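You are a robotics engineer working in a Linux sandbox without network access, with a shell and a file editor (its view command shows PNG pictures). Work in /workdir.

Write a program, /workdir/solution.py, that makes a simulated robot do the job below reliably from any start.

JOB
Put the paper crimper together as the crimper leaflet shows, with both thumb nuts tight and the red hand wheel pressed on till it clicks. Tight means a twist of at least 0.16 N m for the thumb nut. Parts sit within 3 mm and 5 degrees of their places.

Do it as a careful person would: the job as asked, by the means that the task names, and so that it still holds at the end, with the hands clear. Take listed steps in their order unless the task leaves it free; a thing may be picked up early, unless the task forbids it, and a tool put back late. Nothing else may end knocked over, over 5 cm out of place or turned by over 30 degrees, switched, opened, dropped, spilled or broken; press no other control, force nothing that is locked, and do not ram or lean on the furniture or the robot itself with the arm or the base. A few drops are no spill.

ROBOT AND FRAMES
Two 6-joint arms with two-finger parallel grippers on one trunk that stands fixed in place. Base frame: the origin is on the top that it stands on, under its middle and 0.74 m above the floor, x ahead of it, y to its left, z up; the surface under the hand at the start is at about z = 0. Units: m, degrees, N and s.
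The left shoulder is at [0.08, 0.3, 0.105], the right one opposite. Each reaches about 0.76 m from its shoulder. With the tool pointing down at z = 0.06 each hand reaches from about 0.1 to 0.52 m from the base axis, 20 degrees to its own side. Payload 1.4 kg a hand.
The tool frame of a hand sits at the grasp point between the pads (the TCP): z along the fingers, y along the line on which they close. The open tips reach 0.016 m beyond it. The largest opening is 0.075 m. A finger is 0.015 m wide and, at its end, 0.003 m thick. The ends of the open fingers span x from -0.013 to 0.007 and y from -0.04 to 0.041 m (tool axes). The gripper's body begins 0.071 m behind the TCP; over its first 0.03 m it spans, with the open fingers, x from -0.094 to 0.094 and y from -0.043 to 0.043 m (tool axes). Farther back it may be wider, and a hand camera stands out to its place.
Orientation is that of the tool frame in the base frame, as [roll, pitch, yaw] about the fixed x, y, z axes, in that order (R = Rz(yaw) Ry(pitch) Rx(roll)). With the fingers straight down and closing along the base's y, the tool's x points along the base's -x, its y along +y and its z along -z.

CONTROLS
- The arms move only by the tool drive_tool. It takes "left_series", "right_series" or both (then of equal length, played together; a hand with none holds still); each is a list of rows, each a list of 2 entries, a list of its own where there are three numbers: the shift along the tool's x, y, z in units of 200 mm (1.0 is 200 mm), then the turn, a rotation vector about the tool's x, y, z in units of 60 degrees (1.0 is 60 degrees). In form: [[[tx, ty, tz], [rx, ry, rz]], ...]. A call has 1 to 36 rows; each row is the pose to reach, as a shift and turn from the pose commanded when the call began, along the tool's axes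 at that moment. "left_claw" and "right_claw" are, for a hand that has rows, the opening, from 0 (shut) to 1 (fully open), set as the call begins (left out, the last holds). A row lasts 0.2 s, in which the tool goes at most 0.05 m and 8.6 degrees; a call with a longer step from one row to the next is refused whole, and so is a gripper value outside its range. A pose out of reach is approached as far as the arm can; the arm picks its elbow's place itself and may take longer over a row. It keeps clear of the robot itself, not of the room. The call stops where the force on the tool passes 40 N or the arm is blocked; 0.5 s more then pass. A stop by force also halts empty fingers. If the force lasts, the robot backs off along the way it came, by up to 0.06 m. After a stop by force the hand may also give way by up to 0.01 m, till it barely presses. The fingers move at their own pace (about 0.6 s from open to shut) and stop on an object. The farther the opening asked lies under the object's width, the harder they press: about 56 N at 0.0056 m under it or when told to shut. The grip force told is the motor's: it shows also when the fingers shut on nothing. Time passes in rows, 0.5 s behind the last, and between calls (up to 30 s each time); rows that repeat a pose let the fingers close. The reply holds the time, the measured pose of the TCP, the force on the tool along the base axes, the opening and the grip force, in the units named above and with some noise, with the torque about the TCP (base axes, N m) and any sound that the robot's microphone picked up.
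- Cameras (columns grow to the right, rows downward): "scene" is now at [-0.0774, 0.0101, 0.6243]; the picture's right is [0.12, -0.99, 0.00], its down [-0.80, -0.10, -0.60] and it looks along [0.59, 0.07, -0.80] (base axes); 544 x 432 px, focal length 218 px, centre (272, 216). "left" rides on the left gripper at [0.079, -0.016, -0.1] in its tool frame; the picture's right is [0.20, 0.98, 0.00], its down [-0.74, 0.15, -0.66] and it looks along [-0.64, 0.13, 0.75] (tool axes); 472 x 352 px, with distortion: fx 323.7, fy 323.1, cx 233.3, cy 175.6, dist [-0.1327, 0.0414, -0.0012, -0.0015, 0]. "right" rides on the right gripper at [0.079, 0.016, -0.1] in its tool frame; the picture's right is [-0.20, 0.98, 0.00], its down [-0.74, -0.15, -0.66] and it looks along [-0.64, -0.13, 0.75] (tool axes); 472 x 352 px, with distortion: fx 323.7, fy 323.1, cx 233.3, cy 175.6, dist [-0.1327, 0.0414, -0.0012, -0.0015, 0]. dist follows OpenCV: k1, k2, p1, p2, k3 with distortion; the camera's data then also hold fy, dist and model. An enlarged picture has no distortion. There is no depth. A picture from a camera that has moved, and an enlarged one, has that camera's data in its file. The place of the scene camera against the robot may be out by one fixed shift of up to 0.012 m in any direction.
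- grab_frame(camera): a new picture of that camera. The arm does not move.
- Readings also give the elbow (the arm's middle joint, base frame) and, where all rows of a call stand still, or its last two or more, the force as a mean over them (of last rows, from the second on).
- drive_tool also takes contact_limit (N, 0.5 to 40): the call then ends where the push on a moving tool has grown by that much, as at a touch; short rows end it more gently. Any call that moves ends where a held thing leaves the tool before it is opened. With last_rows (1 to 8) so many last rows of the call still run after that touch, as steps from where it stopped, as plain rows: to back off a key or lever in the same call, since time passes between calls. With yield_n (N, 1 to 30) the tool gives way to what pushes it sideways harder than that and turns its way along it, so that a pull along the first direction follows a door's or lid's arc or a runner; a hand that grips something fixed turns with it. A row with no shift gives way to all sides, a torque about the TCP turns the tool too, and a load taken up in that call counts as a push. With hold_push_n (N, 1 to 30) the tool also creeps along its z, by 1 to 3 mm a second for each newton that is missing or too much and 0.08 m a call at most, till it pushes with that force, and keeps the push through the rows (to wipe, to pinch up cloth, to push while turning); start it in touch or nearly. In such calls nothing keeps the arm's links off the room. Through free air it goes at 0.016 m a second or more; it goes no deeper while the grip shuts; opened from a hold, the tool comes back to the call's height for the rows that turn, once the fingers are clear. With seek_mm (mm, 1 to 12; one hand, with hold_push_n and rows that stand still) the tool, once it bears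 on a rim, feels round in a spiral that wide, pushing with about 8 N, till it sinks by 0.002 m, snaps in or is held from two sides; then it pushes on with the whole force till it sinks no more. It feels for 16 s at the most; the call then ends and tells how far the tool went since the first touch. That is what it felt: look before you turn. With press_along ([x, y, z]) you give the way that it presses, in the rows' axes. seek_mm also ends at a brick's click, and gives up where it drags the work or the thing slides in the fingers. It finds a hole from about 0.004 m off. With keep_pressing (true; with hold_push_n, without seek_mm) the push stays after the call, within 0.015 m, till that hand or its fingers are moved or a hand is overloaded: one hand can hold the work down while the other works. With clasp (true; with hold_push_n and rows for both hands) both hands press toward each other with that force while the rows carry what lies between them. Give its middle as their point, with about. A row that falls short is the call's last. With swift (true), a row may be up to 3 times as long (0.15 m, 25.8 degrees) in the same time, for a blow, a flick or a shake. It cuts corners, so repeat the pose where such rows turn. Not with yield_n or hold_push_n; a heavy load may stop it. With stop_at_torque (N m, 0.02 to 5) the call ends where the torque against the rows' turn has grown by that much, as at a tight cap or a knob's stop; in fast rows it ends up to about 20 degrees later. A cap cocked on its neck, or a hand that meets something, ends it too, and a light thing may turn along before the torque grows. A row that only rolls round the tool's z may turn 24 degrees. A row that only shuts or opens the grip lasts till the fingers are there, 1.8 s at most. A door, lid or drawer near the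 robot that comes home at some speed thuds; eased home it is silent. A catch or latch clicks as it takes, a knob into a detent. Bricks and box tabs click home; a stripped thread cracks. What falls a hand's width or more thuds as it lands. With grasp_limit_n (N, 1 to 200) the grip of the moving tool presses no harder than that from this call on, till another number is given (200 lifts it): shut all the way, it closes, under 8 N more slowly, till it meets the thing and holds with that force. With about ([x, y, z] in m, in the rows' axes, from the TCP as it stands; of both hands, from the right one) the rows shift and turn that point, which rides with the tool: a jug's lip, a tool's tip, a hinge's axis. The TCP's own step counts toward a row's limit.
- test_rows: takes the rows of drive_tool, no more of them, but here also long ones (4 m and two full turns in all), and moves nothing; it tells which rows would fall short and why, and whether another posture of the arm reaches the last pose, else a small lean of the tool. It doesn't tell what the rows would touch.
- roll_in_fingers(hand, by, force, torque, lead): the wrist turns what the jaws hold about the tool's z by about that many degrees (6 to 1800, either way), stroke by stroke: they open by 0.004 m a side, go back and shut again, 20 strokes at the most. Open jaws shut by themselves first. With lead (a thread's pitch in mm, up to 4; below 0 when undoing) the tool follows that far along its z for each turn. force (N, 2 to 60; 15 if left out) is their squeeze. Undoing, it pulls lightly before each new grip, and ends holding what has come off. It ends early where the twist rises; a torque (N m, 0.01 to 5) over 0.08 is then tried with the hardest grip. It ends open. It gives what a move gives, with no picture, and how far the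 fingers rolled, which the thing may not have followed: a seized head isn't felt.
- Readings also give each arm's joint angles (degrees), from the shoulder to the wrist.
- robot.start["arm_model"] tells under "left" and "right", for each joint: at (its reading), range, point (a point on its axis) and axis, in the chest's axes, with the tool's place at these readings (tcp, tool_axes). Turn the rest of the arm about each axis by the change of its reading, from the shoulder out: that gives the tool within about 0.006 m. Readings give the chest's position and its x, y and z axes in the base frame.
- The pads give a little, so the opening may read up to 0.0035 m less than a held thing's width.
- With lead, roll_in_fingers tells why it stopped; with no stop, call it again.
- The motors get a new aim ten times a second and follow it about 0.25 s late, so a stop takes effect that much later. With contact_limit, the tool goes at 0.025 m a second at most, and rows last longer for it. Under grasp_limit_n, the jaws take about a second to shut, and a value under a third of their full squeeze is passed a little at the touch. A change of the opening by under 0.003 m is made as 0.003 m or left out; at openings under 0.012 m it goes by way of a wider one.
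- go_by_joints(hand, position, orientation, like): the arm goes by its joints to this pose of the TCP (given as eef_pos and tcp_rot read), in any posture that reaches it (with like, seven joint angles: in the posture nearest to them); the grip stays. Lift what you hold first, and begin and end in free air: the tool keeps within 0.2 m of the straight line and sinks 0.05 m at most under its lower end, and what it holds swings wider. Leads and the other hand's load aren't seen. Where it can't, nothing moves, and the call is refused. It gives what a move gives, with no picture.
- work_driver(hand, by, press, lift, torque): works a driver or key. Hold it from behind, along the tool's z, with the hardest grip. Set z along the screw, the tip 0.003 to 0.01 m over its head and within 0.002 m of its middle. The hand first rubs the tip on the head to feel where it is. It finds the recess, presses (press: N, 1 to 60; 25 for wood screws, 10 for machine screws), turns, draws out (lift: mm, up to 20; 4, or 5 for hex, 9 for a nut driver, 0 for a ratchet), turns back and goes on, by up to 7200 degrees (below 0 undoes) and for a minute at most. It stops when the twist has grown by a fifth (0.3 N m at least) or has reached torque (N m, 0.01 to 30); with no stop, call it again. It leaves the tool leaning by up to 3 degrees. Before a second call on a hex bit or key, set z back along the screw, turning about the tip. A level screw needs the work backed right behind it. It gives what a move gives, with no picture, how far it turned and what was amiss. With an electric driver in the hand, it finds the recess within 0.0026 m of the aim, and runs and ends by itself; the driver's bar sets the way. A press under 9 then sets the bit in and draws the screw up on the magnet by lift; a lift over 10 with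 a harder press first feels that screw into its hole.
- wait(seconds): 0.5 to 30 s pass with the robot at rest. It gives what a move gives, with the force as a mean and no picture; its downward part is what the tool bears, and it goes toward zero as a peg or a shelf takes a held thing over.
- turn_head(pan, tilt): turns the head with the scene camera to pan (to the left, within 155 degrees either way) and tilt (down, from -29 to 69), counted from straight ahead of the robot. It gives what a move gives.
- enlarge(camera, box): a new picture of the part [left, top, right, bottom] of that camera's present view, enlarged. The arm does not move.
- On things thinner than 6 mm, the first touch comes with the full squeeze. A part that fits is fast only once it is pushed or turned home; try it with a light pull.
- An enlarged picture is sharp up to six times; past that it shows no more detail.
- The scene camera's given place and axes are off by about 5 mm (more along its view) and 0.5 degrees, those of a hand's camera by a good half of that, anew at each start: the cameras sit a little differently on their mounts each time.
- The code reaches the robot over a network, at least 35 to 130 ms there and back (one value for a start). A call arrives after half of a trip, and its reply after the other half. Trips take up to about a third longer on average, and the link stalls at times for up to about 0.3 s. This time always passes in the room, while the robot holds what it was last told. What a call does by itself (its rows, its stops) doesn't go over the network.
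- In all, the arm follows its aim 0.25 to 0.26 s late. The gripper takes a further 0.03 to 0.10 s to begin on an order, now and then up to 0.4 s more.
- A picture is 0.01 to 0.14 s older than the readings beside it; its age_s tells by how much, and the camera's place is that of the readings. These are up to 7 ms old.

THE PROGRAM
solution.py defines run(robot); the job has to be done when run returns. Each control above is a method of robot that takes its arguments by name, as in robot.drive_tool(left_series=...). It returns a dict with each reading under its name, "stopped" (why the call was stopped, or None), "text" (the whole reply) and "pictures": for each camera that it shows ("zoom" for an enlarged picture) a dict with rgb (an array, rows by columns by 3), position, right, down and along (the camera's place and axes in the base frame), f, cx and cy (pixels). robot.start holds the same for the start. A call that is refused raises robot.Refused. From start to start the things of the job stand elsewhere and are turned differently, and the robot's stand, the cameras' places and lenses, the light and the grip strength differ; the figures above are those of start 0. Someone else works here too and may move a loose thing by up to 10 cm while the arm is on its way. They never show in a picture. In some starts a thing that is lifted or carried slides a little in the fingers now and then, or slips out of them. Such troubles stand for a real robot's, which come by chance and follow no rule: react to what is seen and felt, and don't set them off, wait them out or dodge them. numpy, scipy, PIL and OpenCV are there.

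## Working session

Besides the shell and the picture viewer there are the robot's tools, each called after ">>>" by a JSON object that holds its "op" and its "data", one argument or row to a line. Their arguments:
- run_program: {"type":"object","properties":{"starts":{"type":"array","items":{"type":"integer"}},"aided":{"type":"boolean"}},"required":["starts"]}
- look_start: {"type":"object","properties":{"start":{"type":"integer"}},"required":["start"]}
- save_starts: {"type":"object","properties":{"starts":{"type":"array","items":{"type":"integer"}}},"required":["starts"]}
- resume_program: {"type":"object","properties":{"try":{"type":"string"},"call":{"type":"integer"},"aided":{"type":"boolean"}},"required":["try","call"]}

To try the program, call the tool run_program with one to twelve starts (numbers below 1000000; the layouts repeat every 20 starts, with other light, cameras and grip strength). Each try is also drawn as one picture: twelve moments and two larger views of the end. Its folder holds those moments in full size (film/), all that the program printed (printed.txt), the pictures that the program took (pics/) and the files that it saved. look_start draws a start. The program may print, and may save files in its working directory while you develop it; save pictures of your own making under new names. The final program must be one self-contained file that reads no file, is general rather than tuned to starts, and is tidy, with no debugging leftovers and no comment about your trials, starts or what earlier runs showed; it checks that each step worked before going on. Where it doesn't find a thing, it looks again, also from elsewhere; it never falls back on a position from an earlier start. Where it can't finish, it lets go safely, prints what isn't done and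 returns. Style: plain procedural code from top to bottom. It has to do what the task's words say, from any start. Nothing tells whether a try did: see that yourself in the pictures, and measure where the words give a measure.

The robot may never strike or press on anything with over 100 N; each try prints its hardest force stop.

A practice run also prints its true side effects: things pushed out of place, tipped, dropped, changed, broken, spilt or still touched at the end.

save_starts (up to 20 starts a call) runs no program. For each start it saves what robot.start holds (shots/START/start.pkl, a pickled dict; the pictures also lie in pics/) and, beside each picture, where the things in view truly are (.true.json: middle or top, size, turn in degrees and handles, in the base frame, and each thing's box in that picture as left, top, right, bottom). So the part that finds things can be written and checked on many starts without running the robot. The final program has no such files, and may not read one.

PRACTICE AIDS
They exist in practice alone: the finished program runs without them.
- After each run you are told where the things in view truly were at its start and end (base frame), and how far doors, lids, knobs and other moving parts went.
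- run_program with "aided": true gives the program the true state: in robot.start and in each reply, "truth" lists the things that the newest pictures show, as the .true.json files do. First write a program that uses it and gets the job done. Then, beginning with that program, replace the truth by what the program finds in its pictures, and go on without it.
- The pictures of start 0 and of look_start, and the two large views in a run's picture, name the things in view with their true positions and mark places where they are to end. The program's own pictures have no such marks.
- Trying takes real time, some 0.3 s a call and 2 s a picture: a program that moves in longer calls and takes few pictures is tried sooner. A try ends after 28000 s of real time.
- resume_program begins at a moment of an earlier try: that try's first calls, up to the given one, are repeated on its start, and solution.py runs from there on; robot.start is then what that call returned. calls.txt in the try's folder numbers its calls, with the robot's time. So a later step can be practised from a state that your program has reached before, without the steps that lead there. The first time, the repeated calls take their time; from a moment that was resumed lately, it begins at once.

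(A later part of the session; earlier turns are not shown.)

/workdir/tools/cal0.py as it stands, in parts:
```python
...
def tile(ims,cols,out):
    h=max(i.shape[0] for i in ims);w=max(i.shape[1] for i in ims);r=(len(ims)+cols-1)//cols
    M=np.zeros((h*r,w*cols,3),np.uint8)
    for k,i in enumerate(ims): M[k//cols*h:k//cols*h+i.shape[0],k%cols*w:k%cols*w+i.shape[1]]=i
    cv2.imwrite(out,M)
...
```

```bash
cd /workdir && cat tools/cal0.py tools/cal1.py tools/cal2.py tools/cal3.py tools/cal4.py; cat exp/e3.py
```

```text
import sys,pickle
exec(open('/workdir/src/10_geom.py').read());exec(open('/workdir/src/20_shapes.py').read())
np.set_printoptions(precision=3,suppress=True,linewidth=170)
def campose(p):
    R=np.c_[p['right'],p['down'],p['along']];u,_,v=np.linalg.svd(R)
    return pose(p['position'],u@v)
def pj(p,P):
    return np.c_[p['cx']+p['f']*P[:,0]/P[:,2],p['cy']+p['f']*P[:,1]/P[:,2]]
def vis(form,T,others=()):
    e=form['edges'];P=carry(T,e[:,:3]);R=T[:3,:3]
    a=((e[:,6:9]@R.T)*P).sum(1)<0;b=((e[:,9:12]@R.T)*P).sum(1)<0
    sharp=((e[:,6:9]*e[:,9:12]).sum(1)<0.9)|((e[:,6:9]*e[:,9:12]).sum(1)>0.9999)
    k=np.where(sharp,a|b,a!=b)&(P[:,2]>0.02)
    k[k]=~hidden(P[k],np.zeros(3),[(form,T)]+list(others))
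    return k
def draw(p,items,s=2):
    im=cv2.resize(np.ascontiguousarray(p['rgb'][:,:,::-1]),None,fx=s,fy=s,interpolation=cv2.INTER_CUBIC)
    for form,T in items:
        k=vis(form,T);uv=pj(p,carry(T,form['edges'][k,:3]))*s
        for u,v in uv:
            if 0<=u<im.shape[1] and 0<=v<im.shape[0]: im[int(v),int(u)]=(0,0,255);im[int(v),max(0,int(u)-1)]=(0,255,255)
    return im
def tile(ims,cols,out):
    h=max(i.shape[0] for i in ims);w=max(i.shape[1] for i in ims);r=(len(ims)+cols-1)//cols
    M=np.zeros((h*r,w*cols,3),np.uint8)
    for k,i in enumerate(ims): M[k//cols*h:k//cols*h+i.shape[0],k%cols*w:k%cols*w+i.shape[1]]=i
    cv2.imwrite(out,M)
def stand(hb=22,yp=55,ty=7,xs=5,xo=23,zt=92,zs=38,xst=16,rs=3,ztop=118,bx=40,by=85):
    S=[box(-bx,bx,-by,by,10,hb)]
    for s in(-1,1):
        S+=[box(xs,xo,s*yp-ty,s*yp+ty,hb,zt),box(-xo,-xs,s*yp-ty,s*yp+ty,hb,zt),box(-xs,xs,s*yp-ty,s*yp+ty,hb,zs),prism(ring(rs,s*xst,s*yp,16),zt,ztop)]
    return S
if __name__=='__main__':
    SH=pickle.load(open('/workdir/runs/005_start8/shots.pkl','rb'))
    f=shape(stand(),1.5)
    tile([draw(SH[i],[(f,inverse(campose(SH[i]))@pose((0.305,0,0)))],1.25) for i in [0,1,2,11,13,17]],3,'/workdir/view/a.png')
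from cal0 import *
from scipy.optimize import least_squares
def prep(p):
    if 'img' not in p: p['img']=cv2.GaussianBlur(p['rgb'].astype(np.float32),(0,0),0.8)
    return p['img']
W=np.array([[.577,.577,.577],[1.4,-1.4,0],[.8,.8,-1.6]],np.float32)
def samples(p,form,T,others=(),margin=3):
    k=vis(form,T,others);idx=np.nonzero(k)[0];e=form['edges'][idx]
    P=carry(T,e[:,:3]);uv=pj(p,P);t=unit(pj(p,P+1e-4*e[:,3:6]@T[:3,:3].T)-uv)
    h,w=p['rgb'].shape[:2]
    ok=(uv>margin).all(1)&(uv[:,0]<w-margin)&(uv[:,1]<h-margin)
    if 'mask' in p and margin>0: ok[ok]&=~p['mask'][uv[ok,1].astype(int),uv[ok,0].astype(int)]
    return idx[ok],uv[ok],np.c_[-t[ok,1],t[ok,0]]
def measure(p,uv,n,R,sig):
    s=np.arange(-R-1,R+1.01,0.5);img=prep(p);t=np.c_[n[:,1],-n[:,0]]
    pr=0
    for a in(-1.5,0,1.5):
        m=(uv[:,None]+a*t[:,None]+s[None,:,None]*n[:,None]-0.5).astype(np.float32)
        pr=pr+cv2.remap(img,m[...,0],m[...,1],cv2.INTER_CUBIC,borderMode=cv2.BORDER_REPLICATE)/3
    g=np.linalg.norm((pr[:,2:]-pr[:,:-2])@W.T,axis=2);s=s[1:-1]
    rel=g/(pr[:,1:-1].mean(2)+25)
    pk=(g[:,1:-1]>=g[:,:-2])&(g[:,1:-1]>g[:,2:])
    sc=pk*np.minimum(rel[:,1:-1]/0.15,1)*np.exp(-0.5*(s[1:-1]/sig)**2)
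    j=sc.argmax(1)+1;i=np.arange(len(j))
    a,b,c=g[i,j-1],g[i,j],g[i,j+1]
    off=s[j]+0.5*np.clip(0.5*(a-c)/np.minimum(a-2*b+c,-1e-6),-1,1)
    return off,np.minimum(rel[i,j]/0.15,1)*(sc.max(1)>0)
def coarse(p,form,T,R=50,others=()):
    img=prep(p);f=img@W.T
    gx=cv2.Sobel(f,-1,1,0)/8;gy=cv2.Sobel(f,-1,0,1)/8;br=img.mean(2)+25
    maps=[]
    for b in range(12):
        a=b*np.pi/12
        al=np.linalg.norm(gx*np.cos(a)+gy*np.sin(a),axis=2);ac=np.linalg.norm(-gx*np.sin(a)+gy*np.cos(a),axis=2)
        m=np.clip((al-2*ac)/br/0.08,0,1).astype(np.float32)
        maps.append(np.pad(cv2.GaussianBlur(cv2.dilate(m,np.ones((3,3))),(0,0),1.5),R+60))
    best=(-1,None);c=carry(T,form['corners'].mean(0))
    for roll in(-4,-2,0,2,4):
      for sc in(0.96,1,1.04):
        T2=pose(c*sc,turn(c,roll))@pose(-c)@T
        _,uv,n=samples(p,form,T2,others,-40)
        b=np.round(np.arctan2(n[:,1],n[:,0])/np.pi*12).astype(int)%12
        S=np.zeros((2*R+1,2*R+1),np.float32)
        for (u,v),k in list(zip(uv.astype(int)+60,b))[::2]: S+=maps[k][v:v+2*R+1,u:u+2*R+1]
        S/=len(b)
        if S.max()>best[0]:
            dv,du=np.array(np.unravel_index(S.argmax(),S.shape))-R
            m=uv.mean(0);a=unit(np.r_[(m-[p['cx'],p['cy']])/p['f'],1]);bb=unit(np.r_[(m+[du,dv]-[p['cx'],p['cy']])/p['f'],1])
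            best=(S.max(),pose(axes=spin(np.cross(a,bb)))@T2)
    return best[1]
def bundle(build,par,free,views,sched,prior=(0.01,0.1),verbose=True):
    """views: list of dict(p,T,g): T thing->camera; same g share one correction"""
    par=dict(par);gs=sorted({v['g'] for v in views})
    for R,sig in sched:
        form=build(par);D={}
        for k in free:
            f2=build({**par,k:par[k]+1e-3})
            if f2['edges'].shape!=form['edges'].shape or np.abs(f2['edges'][:,:3]-form['edges'][:,:3]).max()>1e-4:
                from scipy.spatial import cKDTree
                key=lambda e:np.c_[e[:,:3],0.003*(e[:,6:9]+e[:,9:12])]
                f2={'edges':f2['edges'][cKDTree(key(f2['edges'])).query(key(form['edges']))[1]]}
            d=(f2['edges'][:,:3]-form['edges'][:,:3]);t=form['edges'][:,3:6];d-=t*(d*t).sum(1)[:,None]
            d/=1e-3;d[np.linalg.norm(d,axis=1)>0.003]=0;D[k]=d
        A=[];b=[];w=[]
        for v in views:
            p,T=v['p'],v['T'];idx,uv,n=samples(p,form,T,v.get('others',()))
            off,st=measure(p,uv,n,R,sig)
            P=carry(T,form['edges'][idx,:3]);g=p['f']*np.c_[n/P[:,2:],-(n*P[:,:2]).sum(1)/P[:,2]**2]
            J=np.zeros((len(idx),len(free)+6*len(gs)));o=len(free)+6*gs.index(v['g'])
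            J[:,o:o+3]=g;J[:,o+3:o+6]=np.cross(P-T[:3,3],g)
            for i,k in enumerate(free): J[:,i]=(g*(D[k][idx]@T[:3,:3].T)).sum(1)
            A.append(J);b.append(off);w.append(st)
        A=np.vstack(A);b=np.concatenate(b);w=np.concatenate(w);x=np.zeros(A.shape[1])
        L=np.r_[np.full(len(free),1/0.5),np.tile([1/prior[0]]*3+[1/prior[1]]*3,len(gs))]
        for it in range(8):
            ww=w/(1+((b-A@x)/(sig/2))**2)**2
            H=A.T@(A*ww[:,None])+np.diag(L**2);x=np.linalg.solve(H,A.T@(ww*b))
        for i,k in enumerate(free): par[k]+=x[i]
        for v in views:
            o=len(free)+6*gs.index(v['g']);v['T']=stepped(v['T'],x[o:o+6])
    if verbose: print({k:round(float(par[k]),2) for k in free},'rms',np.sqrt((ww*(b-A@x)**2).sum()/ww.sum()).round(2),'inl',(ww.sum()/len(ww)).round(2))
    return par
def darkmask(p,th=95):
    im=prep(p);m=((im.max(2)<th)&(im[...,0]>=im[...,1]*0.95)).astype(np.uint8)
    m=cv2.morphologyEx(m,cv2.MORPH_OPEN,np.ones((7,7)));p['mask']=cv2.dilate(m,np.ones((9,9)))>0
SCHED=[(14,8)]*4+[(8,4)]*4+[(4,2)]*6
if __name__=='__main__':
    SH=pickle.load(open('/workdir/runs/005_start8/shots.pkl','rb'))
    par=dict(hb=20,yp=53,ty=7,xs=5,xo=23,zt=95,zs=41,xst=16,rs=3,ztop=118,bx=40,by=85)
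    build=lambda q:shape(stand(**q),1.5)
    V=[]
    for i in [0,1,2,11,13,15,17,35]:
        p=SH[i];darkmask(p);T=inverse(campose(p))@pose((0.305,0,0))
        V.append(dict(p=p,T=coarse(p,build(par),T,70),g=0 if i<3 else i))
    V[0]['T']=V[1]['T']=V[2]['T']
    par=bundle(build,par,['hb','yp','ty','xs','xo','zt','zs','xst','rs'],V,SCHED)
    par=bundle(build,par,['hb','yp','ty','xs','xo','zt','zs','xst','rs','ztop','bx'],V,SCHED[6:])
    for v in V:
        print(gap(campose(v['p']),pose((0.305,0,0))@inverse(v['T']))*np.r_[[1000]*3,[57.3]*3])
    tile([draw(v['p'],[(build(par),v['T'])],1.25) for v in V[2:]],3,'/workdir/view/a.png')
from cal1 import *
SH=pickle.load(open('/workdir/runs/005_start8/shots.pkl','rb'))
for p in SH:
    if p['cam']!='scene': darkmask(p,70)
ims=[]
def fit(build,par,free,T0,ids,R=70,show=None,sched=SCHED):
    V=[]
    for i in ids:
        p=SH[i];T=inverse(campose(p))@T0
        V.append(dict(p=p,T=coarse(p,build(par),T,R),g=i))
    bundle(build,par,[],V,SCHED[4:8],verbose=False)
    par=bundle(build,par,free,V,sched)
    for v,i in zip(V,ids):
        if show is None or i in show: ims.append(draw(v['p'],[(build(par),v['T'])],1))
    return par,V
def block(q):
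    return shape([box(-23,23,-q['w'],q['w'],-q['t'],0),box(-q['tx'],q['tx'],-q['ty'],q['ty'],-25,-q['t'])],1,[hole(q['r'],s*q['h'],0,0,1) for s in(-1,1)])
fit(block,dict(w=7,t=10,tx=4.5,ty=6,r=3.8,h=17),['w','t','tx','ty','r','h'],pose((0.227,-0.156,0.035),turn(Z,73)),[8,19,21])
def nut(q): return shape([prism(ring(q['R'],sides=48),-q['t'],0)],3,[hole(q['r'],0,0,0,1)])
SH[23].pop('mask')
fit(nut,dict(R=12.7,t=14,r=3.2),['t','r'],pose((0.446,-0.114,0.024)),[23])
def plate(q):
    o=[(sx*(q['a']-q['c'])+q['c']*np.cos(a)*sx,sy*(66-q['c'])+q['c']*np.sin(a)*sy) for sx in(-1,1) for sy in(-1,1) for a in np.linspace(0,np.pi/2,5)]
    return shape([prism(o,-q['t'],0)],2,[hole(q['r'],s*q['hx'],s*q['hy'],0,1) for s in(-1,1)])
fit(plate,dict(a=25,c=4,t=6,r=3.8,hx=17,hy=55),['a','c','t','r','hx','hy'],pose((0.363,-0.186,0.026)),[7,25])
def wheel(q): return shape([prism(ring(q['R'],sides=48),-q['t'],0)],3,[hole(q['r'],0,0,0,1)])
fit(wheel,dict(R=19,t=20,r=4),['t','r'],pose((0.404,0.196,0.03),turn(X,-90)),[6,27])
def drv(q):
    return shape([prism(ring(q['R']),-q['L'],q['L']),prism(ring(q['r'],sides=24),-q['e'],-q['L']),prism(ring(q['r'],sides=24),q['L'],q['c0']),prism(ring(q['rc'],sides=24),q['c0'],q['c1']),prism(ring(q['rd'],sides=24),q['c1'],142-q['e'])],2)
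fit(drv,dict(R=13.2,L=46,r=5,e=60,c0=63,c1=67,rc=8,rd=4),['L','r','e','c0','c1','rc','rd'],pose((0.265,0.2,0.024),turn(X,90)),[3,4,5,29,31,33],show=[5,29,31,33],R=50)
tile(ims,4,'/workdir/view/a.png')
from cal1 import *
SP=dict(hb=22,yp=55,ty=7,xs=5.5,xo=23,zt=93,zs=40,xst=17,rs=3,ztop=117.5,bx=40,by=85)
def scene(q):
    S=stand(**SP)+[box(q['x0'],q['x1'],-q['by'],q['by'],0,10)]
    for s in(-1,1): S.append(box(q['rx0'],q['rx1'],s*q['r0'],s*q['r1'],10,q['rz']))
    for y in(q['py0'],q['py1']):
        for s in(-1,1): S.append(box(q['px']+s*q['pd']-q['pw'],q['px']+s*q['pd']+q['pw'],y-q['pl'],y+q['pl'],10,q['pz']))
    return shape(S,2.5)
PAR=dict(x0=-93,x1=157,by=285,rx0=-93,rx1=157,r0=271,r1=285,rz=28,py0=-146,py1=-212,px=-36,pd=14,pw=6,pl=6,pz=27)
if __name__=='__main__':
    V=[];ims=[]
    for s,y in((12,0),(5,-0.1),(11,0.05),(23,0)):
        SH=pickle.load(open(f'/workdir/runs/006_start{s}/shots.pkl','rb'))
        T=coarse(SH[0],scene(PAR),inverse(campose(SH[0]))@pose((0.305,y,0)),20)
        v=[dict(p=SH[i],T=T,g=s) for i in range(4)]
        bundle(scene,PAR,[],v[:1],SCHED[4:],verbose=False)
        for u in v:u['T']=v[0]['T']
        V+=v
    par=bundle(scene,PAR,list(PAR),V,SCHED[4:]+SCHED[8:])
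    for v,y in zip(V[::4],(0,-.1,.05,0)): print(gap(campose(v['p']),pose((0.305,y,0))@inverse(v['T']))*np.r_[[1000]*3,[57.3]*3])
    # top-down rectified view
    v=V[8];G=np.mgrid[200:-100:-.25,300:-300:-.25];out=np.zeros(G.shape[1:]+(3,),np.uint8)
    for v in V[8:12]:
        P=carry(v['T'],np.c_[G[0].ravel(),G[1].ravel(),np.full(G[0].size,10)]*MM);uv=pj(v['p'],P).astype(np.float32)-.5
        im=cv2.remap(np.ascontiguousarray(v['p']['rgb'][:,:,::-1]),uv[:,0].reshape(G[0].shape),uv[:,1].reshape(G[0].shape),cv2.INTER_CUBIC)
        k=im.min(2)>0;k=cv2.erode(k.astype(np.uint8),np.ones((9,9)))>0;out[k]=im[k]
    for x in range(-100,201,50): cv2.putText(out,str(x),(0,(200-x)*4),0,0.7,(0,0,255),2);cv2.line(out,(50,(200-x)*4),(90,(200-x)*4),(0,0,255))
    for y in range(-300,301,50): cv2.putText(out,str(y),((300-y)*4,30),0,0.7,(0,0,255),2);cv2.line(out,((300-y)*4,30),((300-y)*4,150),(0,0,255))
    cv2.imwrite('/workdir/view/a.png',cv2.resize(out,None,fx=.75,fy=.75,interpolation=cv2.INTER_AREA))
from cal1 import *
def toolpose(rd,h): return pose(rd[h+'_eef_pos'],Rotation.from_euler('xyz',rd[h+'_tcp_rot'],degrees=True).as_matrix())
def contour(p):
    g=cv2.GaussianBlur(p['rgb'].astype(np.float32).mean(2),(0,0),0.8)
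    lo=cv2.erode(g,np.ones((9,9)));hi=cv2.dilate(g,np.ones((9,9)))
    m=(g<0.55*np.percentile(g,75)).astype(np.uint8);m=cv2.morphologyEx(m,cv2.MORPH_OPEN,np.ones((3,3)))
    n,l=cv2.connectedComponents(m);m=np.isin(l,[x for x in np.unique(l[-1,60:-60]) if x]).astype(np.uint8)
    c=np.vstack([x[:,0] for x in cv2.findContours(m,cv2.RETR_EXTERNAL,cv2.CHAIN_APPROX_NONE)[0]])
    c=c[(c>5).all(1)&(c[:,0]<466)&(c[:,1]<345)]
    f=g-(lo+hi)/2;gx=cv2.Sobel(g,-1,1,0)/8;gy=cv2.Sobel(g,-1,0,1)/8
    gr=np.c_[gx[c[:,1],c[:,0]],gy[c[:,1],c[:,0]]];k=(np.linalg.norm(gr,axis=1)>10)
    c=c[k];gr=gr[k];return c+0.5-gr*(f[c[:,1],c[:,0]]/(gr**2).sum(1))[:,None]
NAMES=dict(xa=5,xb=-5,t0=2,z1=2,xa1=6,xb1=-15,t1=3.5,z2=-10,xa2=6,xb2=-25,t2=7,xa3=6,xb3=-55,t3=28,g3=1,g2=0,g0=0,tb1=3,tb2=5,tb3=15,z3=-52)
def finger(q,s,w):
    L=[[(q['xa'],q['g0'],16),(q['xb'],q['g0'],16),(q['xa'],q['t0'],16),(q['xb'],q['t0'],16)],
       [(q['xa1'],0,q['z1']),(q['xb1'],0,q['z1']),(q['xa1'],q['t1'],q['z1']),(q['xb1'],q['tb1'],q['z1'])],
       [(q['xa2'],q['g2'],q['z2']),(q['xb2'],q['g2'],q['z2']),(q['xa2'],q['t2'],q['z2']),(q['xb2'],q['tb2'],q['z2'])],
       [(q['xa3'],q['g3'],q['z3']),(q['xb3'],q['g3'],q['z3']),(q['xa3'],q['t3'],q['z3']),(q['xb3'],q['tb3'],q['z3'])]]
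    return [(np.array(a+b)+[0,w/2,0])*[1,s,1]*MM for a,b in zip(L,L[1:])]
def sd(p,T,solids,c):
    D=[]
    for S in solids:
        e=ConvexHull(pj(p,carry(T,S))).equations;D.append((c@e[:,:2].T+e[:,2]).max(1))
    return np.min(D,0)
if __name__=='__main__':
    V=[]
    for s in(12,5,11,23):
        for p in pickle.load(open(f'/workdir/runs/006_start{s}/shots.pkl','rb')):
            if p['tag'] in('fing','fingz'):
                h=p['cam'];w=p['read'][h+'_grip_width']*1000
                if w<5:continue
                T=inverse(campose(p))@toolpose(p['read'],h);c=contour(p)
                sol=finger(NAMES,1,w)+finger(NAMES,-1,w)
                ray=np.c_[(c-[p['cx'],p['cy']])/p['f'],np.ones(len(c))]@T[:3,:3]
                c=c[(np.abs(sd(p,T,sol,c))<25*p['f']/324)&(np.degrees(np.arctan2(-ray[:,0],ray[:,2]))<55)]
                V.append(dict(p=p,T=T,w=w,c=c[::3],g=(s,h)))
    gs=sorted({v['g'] for v in V});K=list(NAMES);x0=np.array([NAMES[k] for k in K],float)
    def Tof(v,x):
        o=len(K)+6*gs.index(v['g']);return v['T']@stepped(np.eye(4),x[o:o+6]*np.r_[[MM]*3,[np.pi/180]*3])
    def res(x):
        q=dict(zip(K,x));r=[sd(v['p'],Tof(v,x),finger(q,1,v['w'])+finger(q,-1,v['w']),v['c'])*324/v['p']['f'] for v in V]
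        return np.r_[np.concatenate(r),(x[:len(K)]-x0)/3,x[len(K):]/np.tile([1.7]*3+[0.2]*3,len(gs))]
    x=np.r_[x0,np.zeros(6*len(gs))]
    for fs,n in((3,6),(0.5,14)): r=least_squares(res,x,loss='cauchy',f_scale=fs,max_nfev=n,diff_step=None,x_scale='jac');x=r.x
    print({k:round(float(v),1) for k,v in zip(K,x)},np.median(np.abs(r.fun)));print(gs);print(x[len(K):].reshape(-1,6).round(2))
    q=dict(zip(K,x));ims=[]
    for v in V[:3]+V[9:12]:
        im=cv2.resize(np.ascontiguousarray(v['p']['rgb'][:,:,::-1]),None,fx=1.3,fy=1.3)
        for S in finger(q,1,v['w'])+finger(q,-1,v['w']):
            cv2.polylines(im,[(cv2.convexHull(pj(v['p'],carry(Tof(v,x),S)).astype(np.float32))*1.3*16-8).astype(np.int32)],True,(0,255,255),1,cv2.LINE_AA,4)
        ims.append(im)
    tile(ims,3,'/workdir/view/a.png')
def run(robot):
    init(robot)
    sc=robot.start['pictures']['scene']
    S=np.array(truth('crimper stand')[0]['centre'])*[1,1,0]
    for P,w in [((0.03,0,0.01),230),((0,0,0.05),90),((0.03,0.19,0.01),100),((0.03,-0.19,0.01),100)]:
        u,v=proj(sc,S+P);shot('scene',[u-w/2,v-w*0.4,u+w/2,v+w*0.4],'scene')
    for h,s in(('right',-1),('left',1)):
        go(h,down(25*s,-10),[0.3,0.36*s,0.1],1)
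        for c in(1,0.66,0.35,0.19,0):
            rel(h,**{h+'_claw':c});shot(h,[0,0,472,352],'fing')
            if c in (1,0.19): shot(h,[90,60,390,284],'fingz')
        rel(h,**{h+'_claw':1})
        go(h,down(0,10),[0.33,0.3*s,0.16],1)
        for head,pitch,P,d in [(45,15,(0,0.055,0.08),0.22),(90,20,(0,0.04,0.08),0.22),(110,10,(0,0.03,0.07),0.24),(0,15,(0,0.04,0.08),0.22),(-30,5,(0,0.05,0.06),0.25),(20,25,(0,0,0.06),0.22),(70,30,(0,-0.03,0.07),0.21),(60,5,(0,0.03,0.05),0.26),(60,35,(0,0.02,0.05),0.3),(90,30,(0,0.05,0.05),0.2),(45,15,(0,0.055,0.08),0.22)]:
            R,p=aim(h,-s*head,pitch,S+np.array(P)*[1,s,1],d)
            go(h,R,p,1);shot(h,[0,0,472,352],'stand')
        go(h,down(0,10),[0.33,0.3*s,0.16],1)
    if abs(S[1])<0.01:
        for head,pit in((0,0),(90,0),(0,60)):
            go('right',down(head,pit),[0.25,-0.13,0.14],2)
            u,v=proj(sc,pose('right')[1]+[0,0,0.04]);shot('scene',[u-55,v-44,u+55,v+44],'grip')
```

```bash
cd /workdir && python3 tools/kin.py | head -20; ls view start0/pics runs/005_start8 runs/006_start12; cat shots/0/*.true.json | head -c 3500; ls shots/0 shots/0/pics
```

```text
left at [0.66, 25.18, 0.0, 77.41, 77.94, 89.13, 0.88]
left range [[-148.0, 173.0], [-88.0, 118.0], [0.0, 0.0], [2.0, 175.0], [-88.0, 88.0], [2.0, 178.0], [-118.0, 118.0]]
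left point [[0.06, 0.3, -0.0409], [0.08, 0.2997, 0.0], [0.08, 0.2997, 0.0], [0.1923, 0.2984, 0.239], [0.4445, 0.2955, 0.2441], [0.4833, 0.2951, 0.1698], [0.4435, 0.295, 0.1348]]
left axis [[0.0, 0.0, -1.0], [0.0116, 0.9999, 0.0], [0.0, 0.0, 0.0], [0.0116, 0.9999, 0.0], [0.0116, 0.9999, 0.0], [0.9999, -0.0116, -0.0092], [0.0094, 0.0151, 0.9998]]
left slides [False, False, False, False, False, False, False]
left tcp [0.3982, 0.2929, 0.0043]
left tool_axes [[-1.0, -0.0038, 0.0095], [-0.004, 0.9999, -0.015], [-0.0094, -0.0151, -0.9998]]
right at [0.61, 25.92, 0.0, 73.61, 81.53, 89.28, -0.59]
right range [[-148.0, 173.0], [-88.0, 118.0], [0.0, 0.0], [2.0, 175.0], [-88.0, 88.0], [2.0, 178.0], [-118.0, 118.0]]
right point [[0.06, -0.3, -0.0409], [0.08, -0.2998, 0.0], [0.08, -0.2998, 0.0], [0.1954, -0.2985, 0.2375], [0.4469, -0.2958, 0.2561], [0.4851, -0.2954, 0.1813], [0.4449, -0.2954, 0.1468]]
right axis [[0.0, 0.0, 1.0], [-0.0107, 0.9999, 0.0], [0.0, 0.0, 0.0], [-0.0107, 0.9999, 0.0], [-0.0107, 0.9999, 0.0], [-0.9998, -0.0107, 0.0185], [-0.0187, 0.0124, -0.9998]]
right slides [False, False, False, False, False, False, False]
right tcp [0.3985, -0.2947, 0.0166]
right tool_axes [[-0.9996, -0.021, 0.0184], [-0.0208, 0.9997, 0.0128], [-0.0187, 0.0124, -0.9998]]
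0.01 [(0.1, 24), (0.13, 29), (0.16, 35), (0.2, 39), (0.25, 38), (0.3, 35), (0.35, 30), (0.4, 23), (0.45, 11), (0.5, None), (0.55, None)]
0.05 [(0.1, 22), (0.13, 26), (0.16, 28), (0.2, 29), (0.25, 29), (0.3, 26), (0.35, 22), (0.4, 15), (0.45, 0), (0.5, None), (0.55, None)]
0.12 [(0.1, 6), (0.13, 9), (0.16, 11), (0.2, 13), (0.25, 13), (0.3, 11), (0.35, 6), (0.4, -2), (0.45, None), (0.5, None), (0.55, None)]
0.14 [(0.1, 2), (0.13, 5), (0.16, 7), (0.2, 8), (0.25, 8), (0.3, 6), (0.35, 1), (0.4, -9), (0.45, None), (0.5, None), (0.55, None)]
0.16 [(0.1, -2), (0.13, 0), (0.16, 2), (0.2, 4), (0.25, 4), (0.3, 2), (0.35, -3), (0.4, None), (0.45, None), (0.5, None), (0.55, None)]
0.18 [(0.1, -6), (0.13, -3), (0.16, -1), (0.2, 0), (0.25, 0), (0.3, -2), (0.35, -9), (0.4, None), (0.45, None), (0.5, None), (0.55, None)]
runs/005_start8:
calls.txt
film
film.png
log.pkl
pics
printed.txt
shots.pkl
solution.py

runs/006_start12:
calls.txt
film
film.png
pics
printed.txt
shots.pkl
solution.py

start0/pics:
000_left.json
000_left.png
000_right.json
000_right.png
000_scene.json
000_scene.png

view:
a.png
b.png
shots/0:
pics
start.pkl

shots/0/pics:
000_left.json
000_left.png
000_left.true.json
000_right.json
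000_right.png
000_right.true.json
000_scene.json
000_scene.png
000_scene.true.jsoncat: 'shots/0/*.true.json': No such file or directory
```

View /workdir/start0/pics/000_scene.png

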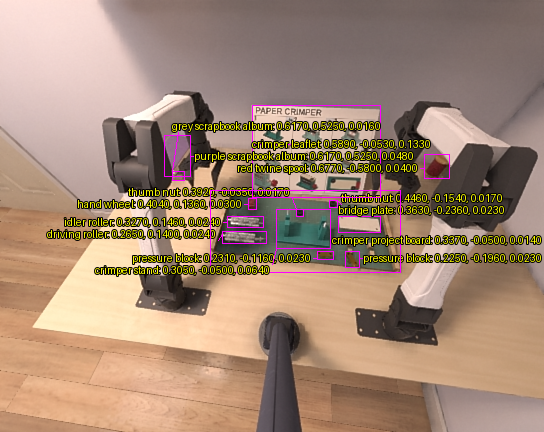

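```bash
cd /workdir && cat > /tmp/v.py <<'E'
import sys;sys.path.insert(0,'/workdir/tools')
from cal0 import *
SH=pickle.load(open('/workdir/runs/006_start12/shots.pkl','rb'))
print([(i,p['cam'],p['tag'],p['rgb'].shape) for i,p in enumerate(SH)])
tile([SH[i]['rgb'][:,:,::-1] for i in [0,1,2,3,4,11,12,14,17]],3,'/workdir/view/a.png')
E
python3 /tmp/v.py; cat shots/0/pics/000_scene.true.json | head -c 2500; cat runs/006_start12/printed.txt | head -50
```

```text
[(0, 'scene', 'scene', (432, 544, 3)), (1, 'scene', 'scene', (432, 544, 3)), (2, 'scene', 'scene', (432, 544, 3)), (3, 'scene', 'scene', (432, 544, 3)), (4, 'right', 'fing', (351, 472, 3)), (5, 'right', 'fingz', (351, 472, 3)), (6, 'right', 'fing', (351, 472, 3)), (7, 'right', 'fing', (351, 472, 3)), (8, 'right', 'fing', (351, 472, 3)), (9, 'right', 'fingz', (351, 472, 3)), (10, 'right', 'fing', (351, 472, 3)), (11, 'right', 'stand', (351, 472, 3)), (12, 'right', 'stand', (351, 472, 3)), (13, 'right', 'stand', (351, 472, 3)), (14, 'right', 'stand', (351, 472, 3)), (15, 'right', 'stand', (351, 472, 3)), (16, 'right', 'stand', (351, 472, 3)), (17, 'right', 'stand', (351, 472, 3)), (18, 'right', 'stand', (351, 472, 3)), (19, 'right', 'stand', (351, 472, 3)), (20, 'right', 'stand', (351, 472, 3)), (21, 'right', 'stand', (351, 472, 3)), (22, 'left', 'fing', (351, 472, 3)), (23, 'left', 'fingz', (351, 472, 3)), (24, 'left', 'fing', (351, 472, 3)), (25, 'left', 'fing', (351, 472, 3)), (26, 'left', 'fing', (351, 472, 3)), (27, 'left', 'fingz', (351, 472, 3)), (28, 'left', 'fing', (351, 472, 3)), (29, 'left', 'stand', (351, 472, 3)), (30, 'left', 'stand', (351, 472, 3)), (31, 'left', 'stand', (351, 472, 3)), (32, 'left', 'stand', (351, 472, 3)), (33, 'left', 'stand', (351, 472, 3)), (34, 'left', 'stand', (351, 472, 3)), (35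, 'left', 'stand', (351, 472, 3)), (36, 'left', 'stand', (351, 472, 3)), (37, 'left', 'stand', (351, 472, 3)), (38, 'left', 'stand', (351, 472, 3)), (39, 'left', 'stand', (351, 472, 3)), (40, 'scene', 'grip', (432, 544, 3)), (41, 'scene', 'grip', (432, 544, 3)), (42, 'scene', 'grip', (432, 544, 3))]
{"time_s": 0.0, "things": [{"name": "driving roller", "centre": [0.265, 0.14, 0.024], "size": [0.027, 0.027, 0.142], "yaw": 10.0, "tilt": 90, "foot_top_z": [0.01, 0.037], "box": [222, 231, 266, 243]}, {"name": "idler roller", "centre": [0.327, 0.146, 0.024], "size": [0.027, 0.027, 0.122], "yaw": -5.0, "tilt": 90, "foot_top_z": [0.01, 0.037], "box": [227, 216, 263, 227]}, {"name": "pressure block", "centre": [0.225, -0.196, 0.023], "size": [0.014, 0.046, 0.025], "yaw": -56.0, "tilt": 0, "foot_top_z": [0.01, 0.035], "box": [345, 251, 359, 267]}, {"name": "pressure block", "centre": [0.231, -0.116, 0.023], "size": [0.014, 0.046, 0.025], "yaw": 3.0, "tilt": 0, "foot_top_z": [0.01, 0.035], "box": [317, 251, 333, 259]}, {"name": "bridge plate", "centre": [0.363, -0.236, 0.023], "size": [0.132, 0.05, 0.006], "yaw": -90.0, "tilt": 0, "foot_top_z": [0.02, 0.026], "box": [338, 216, 380, 232]}, {"name": "thumb nut", "centre": [0.446, -0.154, 0.017], "size": [0.026, 0.026, 0.014], "yaw": -83.0, "tilt": 0, "foot_top_z": [0.01, 0.024], "box": [329, 200, 337, 207]}, {"name": "thumb nut", "centre": [0.392, -0.035, 0.017], "size": [0.026, 0.026, 0.014], "yaw": -144.0, "tilt": 0, "foot_top_z": [0.01, 0.024], "box": [296, 209, 303, 216]}, {"name": "hand wheel", "centre": [0.404, 0.136, 0.03], "size": [0.039, 0.039, 0.02], "yaw": -180.0, "tilt": 90, "foot_top_z": [0.009, 0.05], "box": [248, 198, 256, 209]}, {"name": "crimper project board", "centre": [0.337, -0.05, 0.014], "size": [0.57, 0.25, 0.028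], "yaw": -90.0, "tilt": 0, "foot_top_z": [0.0, 0.028], "box": [210, 190, 400, 272]}, {"name": "crimper stand", "centre": [0.305, -0.05, 0.064], "size": [0.17, 0.08, 0.108], "yaw": -90.0, "tilt": 0, "foot_top_z": [0.01, 0.118], "box": [276, 209, 330, 248]}, {"name": "crimper leaflet", "centre": [0.589, -0.053, 0.133], "size": [0.42, 0.193, 0.265], "yaw": -87.0, "tilt": 0, "foot_top_z": [0.0, 0.265], "box": [252, 105, 380, 197]}, {"name": "purple scrapbook album", "centre": [0.617, 0.525, 0.048], "size": [0.16, 0.21, 0.032], "yaw": -95.0, "tilt": 0, "foot_top_z": [0.032, 0.064], "box": [164, 135, 190, 176]}, {"name": "grey scrapbook album", "centre": [0.617, 0.525, 0.016], "size": [0.16, 0.21, 0.032], "yaw": -87.0, "tilt": 0, "foot_top_z": [0.0, 0.032], "box": [172, 171, 184, 180]}, {"name": "red twine spool", "centre": [0.677, -0.58, 0.04], "size": [0.06, 0.06, 0.08], "yaw": 90.0, "tilt": 0, "foot_top_z": [0.0, 0.08], "box": [424, 154, 449, 178]}, {"name": "green twine spool", "cen
```

View /workdir/view/a.png

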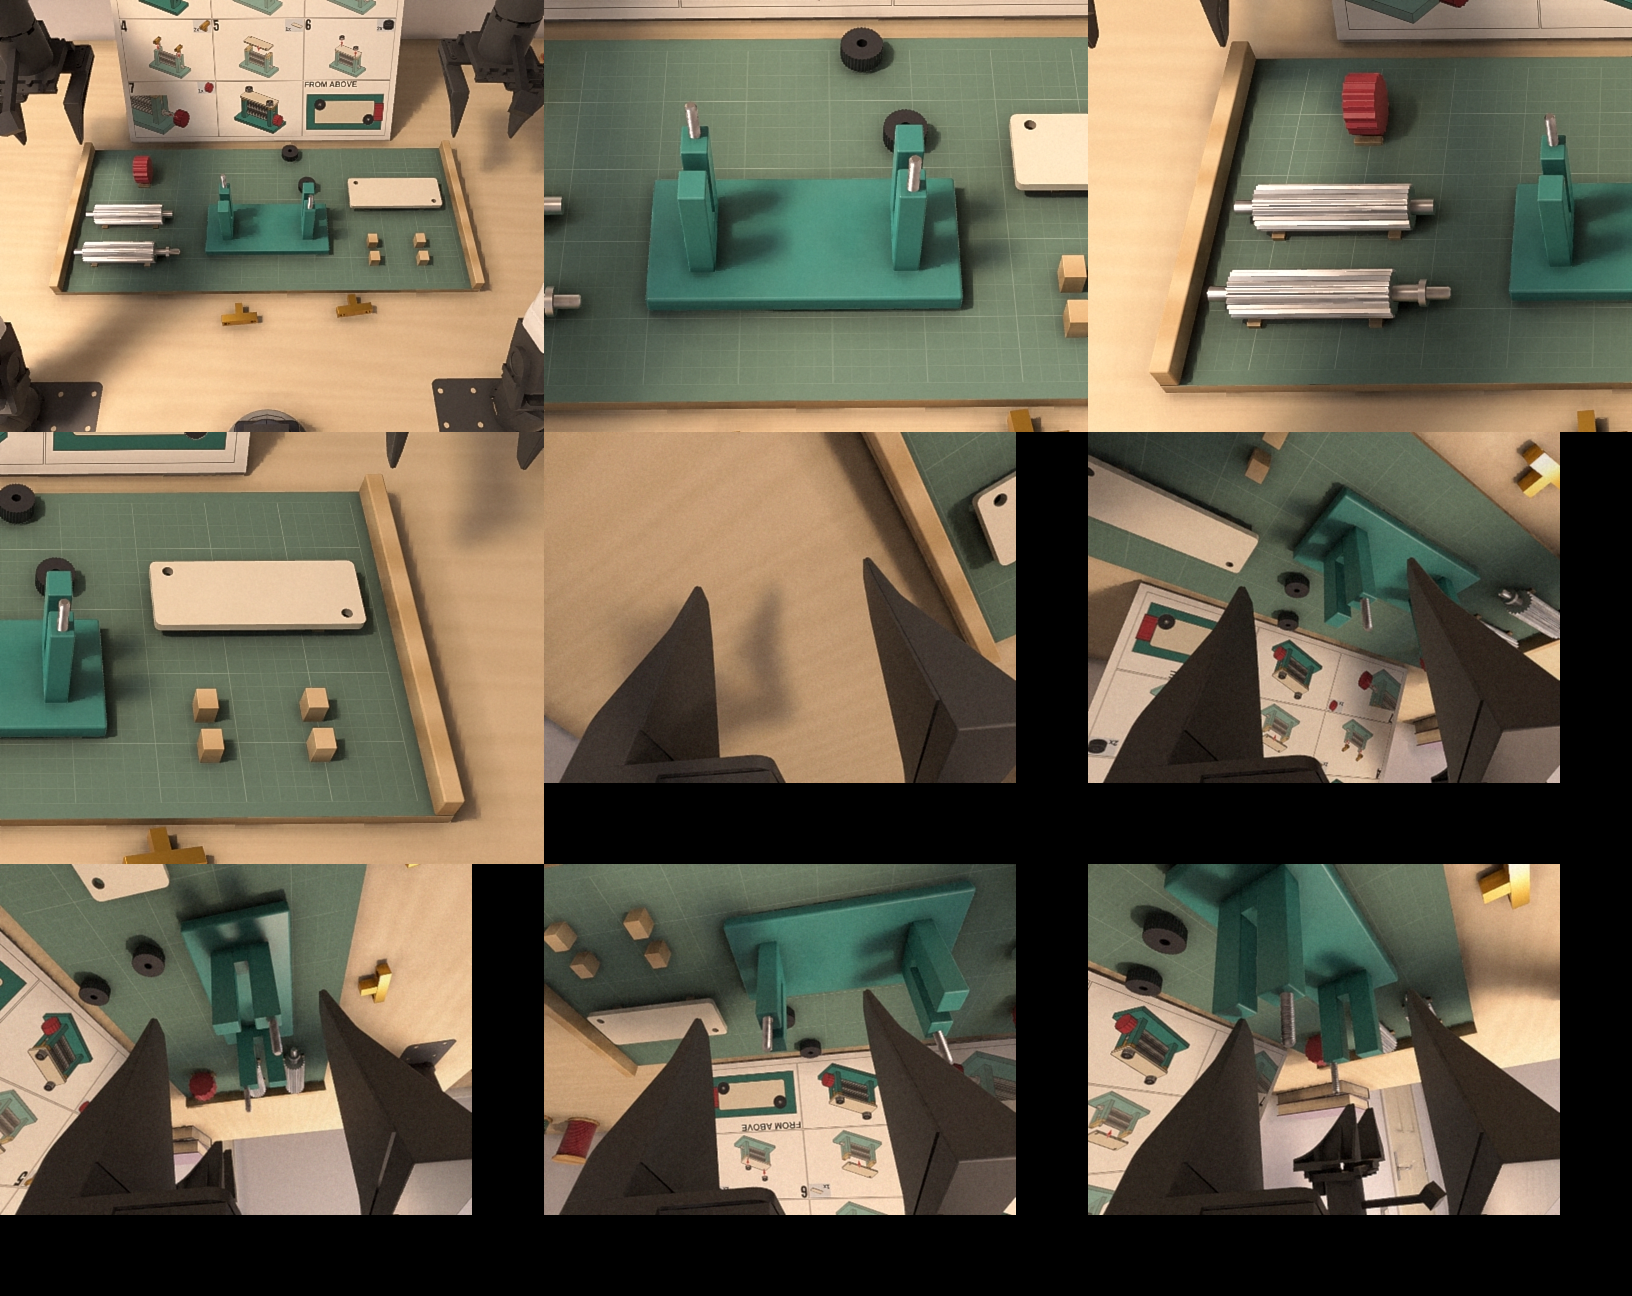

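```bash
cd /workdir && cat > /tmp/v.py <<'E'
import sys;sys.path.insert(0,'/workdir/tools')
from cal0 import *
ims=[]
for s in range(20):
    st=pickle.load(open(f'/workdir/shots/{s}/start.pkl','rb'))
    im=st['pictures']['scene']['rgb'][150:310,170:430,::-1]
    ims.append(cv2.resize(np.ascontiguousarray(im),None,fx=1.3,fy=1.3,interpolation=cv2.INTER_CUBIC))
tile(ims,5,'/workdir/view/a.png')
E
python3 /tmp/v.py
```

```text
(no output)
```

View /workdir/view/a.png

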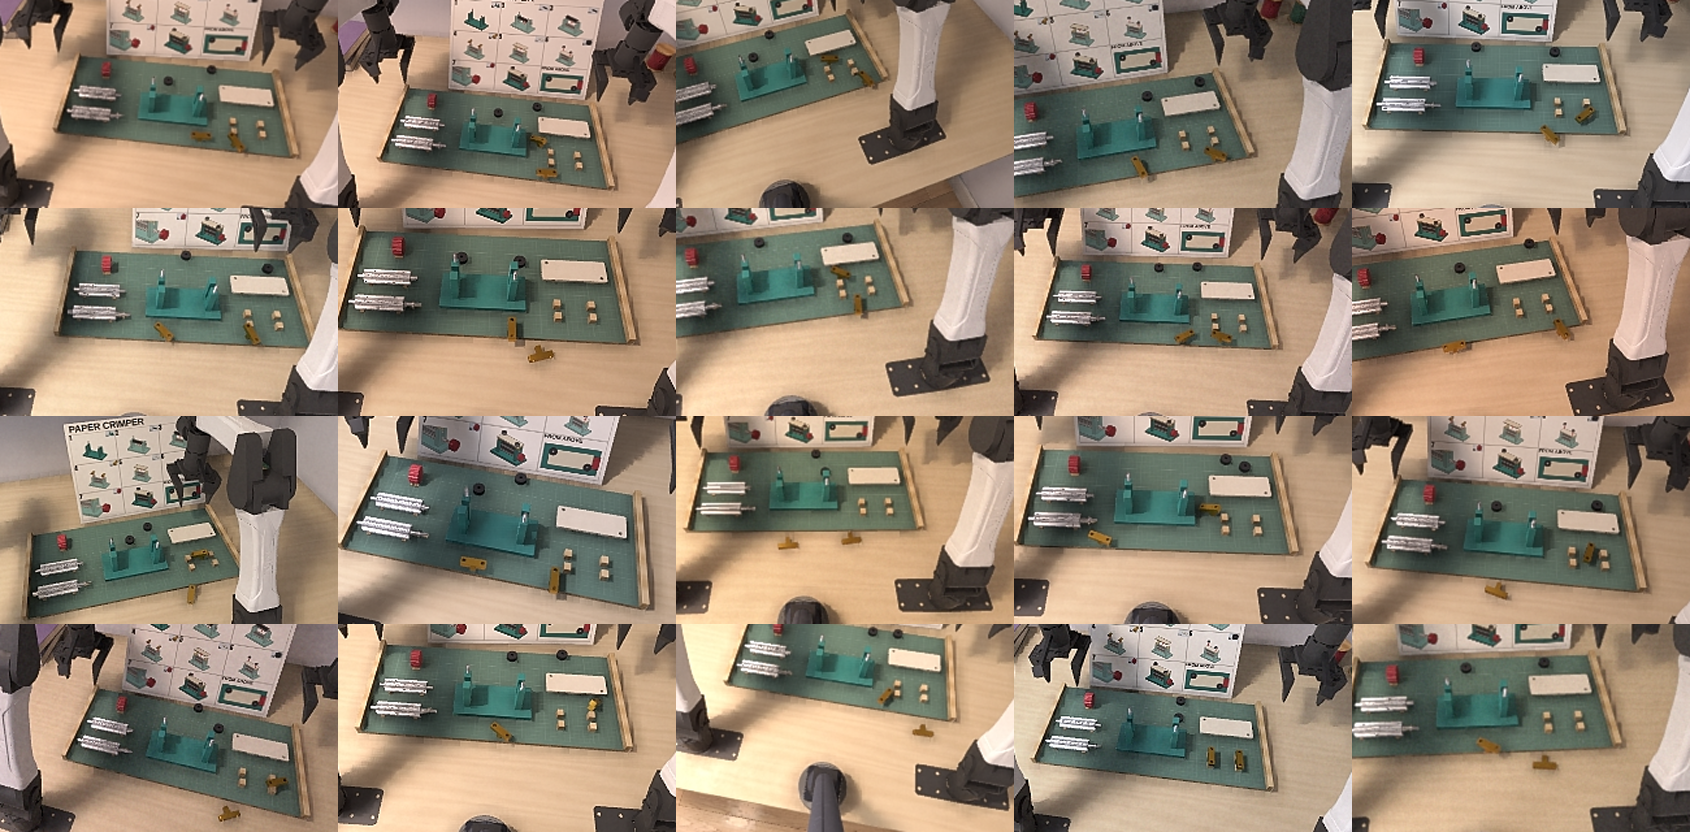

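```bash
cd /workdir && ls runs/003_start1 runs/003_start1/pics; cat runs/003_start1/solution.py; cat runs/003_start1/pics/*zoom*.json | head -c 700; echo; cat exp/e4.py; python3 -c "
import pickle
st=pickle.load(open('shots/3/start.pkl','rb'));print(st.keys());print({k:v for k,v in st['pictures']['left'].items() if k!='rgb'});print({k:v for k,v in st['pictures']['scene'].items() if k!='rgb'});print(st['text'][:1500])"
```

```text
runs/003_start1:
calls.txt
film
film.png
pics
printed.txt
solution.py

runs/003_start1/pics:
000_left.json
000_left.png
000_right.json
000_right.png
000_scene.json
000_scene.png
001_zoom.json
001_zoom.png
002_zoom.json
002_zoom.png
import numpy as np
def proj(p,P):
    d=np.array(P)-p['position']
    z=d@p['along']
    return p['cx']+p['f']*(d@p['right'])/z, p['cy']+p['f']*(d@p['down'])/z
def run(robot):
    p=robot.start['pictures']['scene']
    for t in robot.start['truth']:
        if t['name']=='pressure block':
            u,v=proj(p,t['centre'])
            r=robot.enlarge(camera='scene',box=[int(u-30),int(v-24),int(u+30),int(v+24)])
{"position": [-0.0705, 0.0113, 0.6338], "right": [0.1251, -0.9921, 0.0], "down": [-0.7258, -0.0915, -0.6818], "along": [0.6765, 0.0853, -0.7315], "f": 1849.5, "cx": -196.0, "cy": -189.0, "age_s": 0.045}{"position": [-0.0705, 0.0113, 0.6338], "right": [0.1251, -0.9921, 0.0], "down": [-0.7258, -0.0915, -0.6818], "along": [0.6765, 0.0853, -0.7315], "f": 1849.5, "cx": -241.0, "cy": -414.0, "age_s": 0.029}
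def ikq(h,q):
    R,p=pose(h);q=q.copy()
    for i in range(4):
        r,t,ax,pt=fk(h,q)
        Jm=np.r_[np.cross(ax,t-pt).T,0.06*ax.T]
        q=q+np.degrees(np.linalg.solve(Jm,np.r_[p-t,0.06*lg(R@r.T)]))
    return q
def jrows(h,dqs):
    q=joints(h);R,p,_,_=fk(h,q);rows=[]
    for dq in dqs:
        r,t,_,_=fk(h,q+dq)
        rows.append([list(R.T@(t-p)/0.2),list(np.degrees(lg(R.T@r))/60)])
    return rows
def run(robot):
    init(robot)
    go('right',down(0,0),[0.27,-0.16,0.11],2)
    go('left',down(-45,20),[0.3,0.25,0.17],1)
    go('left',down(-90,55),[0.27,0.12,0.2],2)
    a=shot('left',[0,0,472,352]);u,v=proj(a,pose('right')[1]+[0.02,0,0.04]);u=np.clip(u,90,380);v=np.clip(v,68,284)
    shot('left',[u-90,v-67,u+90,v+67])
    go('left',down(-45,20),[0.3,0.25,0.17],1)
    go('right',down(60,12),[0.29,-0.07,0.14],2)
    h='right'
    q0=ikq(h,joints(h))
    for s in(1,-1):
        out=[]
        for i in range(30):
            call('drive_tool',right_series=jrows(h,[s*np.array([.1,.1,.1,.2,.2,.2])]))
            out.append(ikq(h,joints(h))-q0)
        for j in range(6): print(j,' '.join('%.2f'%x for x in np.array(out)[:,j]))
    D=np.array([0.6,0.85,0.95,0.8,0.8,0.65])
    rng=np.random.default_rng(0)
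    for name,seq in [('none',[0]),('fast',[a*(-1)**i for i,a in enumerate(np.linspace(2.2,0.4,16))]+[0]),('slow',[a*(-1)**i for i,a in enumerate(np.linspace(1.5,0.5,10)) for k in range(2)]+[0]),('one',[-1.6,-1.6,0.9,0.9,0.9,0])]:
        P=[]
        for i in range(8):
            d=rng.choice([-1,1],6)*D*2
            call('drive_tool',right_series=jrows(h,[d,d,d,0*d,0*d]))
            call('drive_tool',right_series=jrows(h,[D*a for a in seq]))
            P.append(np.r_[pose(h)[1]*1000,ikq(h,joints(h))-q0])
        P=np.array(P);print(name,'mean',P.mean(0).round(2),'sd',P.std(0).round(2))
dict_keys(['stopped', 'text', 'time_s', 'left_eef_pos', 'left_tcp_rot', 'left_ft_force', 'left_wrist_torque', 'left_grip_width', 'left_grip_force', 'left_joint angles', 'left_elbow', 'right_eef_pos', 'right_tcp_rot', 'right_ft_force', 'right_wrist_torque', 'right_grip_width', 'right_grip_force', 'right_joint angles', 'right_elbow', 'chest position', 'chest axes', 'head pan, tilt', 'pictures', 'arm_model'])
{'position': array([0.3208, 0.279 , 0.2202]), 'right': array([-0.2103,  0.9776, -0.0113]), 'down': array([0.7451, 0.1678, 0.6455]), 'along': array([ 0.6329,  0.1273, -0.7637]), 'f': 323.7, 'cx': 233.3, 'cy': 175.6, 'fy': 323.1, 'dist': array([-0.1327,  0.0414, -0.0012, -0.0015,  0.    ]), 'model': 'radial', 'age_s': 0.029}
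{'position': array([-0.0746, -0.0158,  0.629 ]), 'right': array([-0.1826, -0.9832,  0.    ]), 'down': array([-0.7549,  0.1402, -0.6407]), 'along': array([ 0.6299, -0.117 , -0.7678]), 'f': 241.3, 'cx': 272.0, 'cy': 216.0, 'age_s': 0.026}
time_s: 0.0
left_eef_pos: [0.3978, 0.2935, 0.1182]
left_tcp_rot: [-179.2, -0.6, -179.6]
left_ft_force: [-0.6, -0.2, 0.3]
left_wrist_torque: [-0.02, -0.04, -0.02]
left_grip_width: 0.075
left_grip_force: 0.1
left_joint angles: [0.6, 25.2, 0.0, 75.4, 80.0, 89.1, 1.0]
left_elbow: [0.1931, 0.2988, 0.3439]
right_eef_pos: [0.3987, -0.2938, 0.1253]
right_tcp_rot: [179.3, -1.8, 179.7]
right_ft_force: [1.0, -0.1, 1.2]
right_wrist_torque: [0.03, 0.03, -0.03]
right_grip_width: 0.075
right_grip_force: 0.1
right_joint angles: [0.6, 26.8, 0.0, 71.7, 83.3, 89.3, 0.9]
right_elbow: [0.1989, -0.2988, 0.341]
chest position: [-0.0001, 0.0001, 0.1051]
chest axes: [[1.0, 0.0, 0.0], [0.0, 1.0, 0.0], [0.0, 0.0, 1.0]]
head pan, tilt: [-10.5, 50.2]
```

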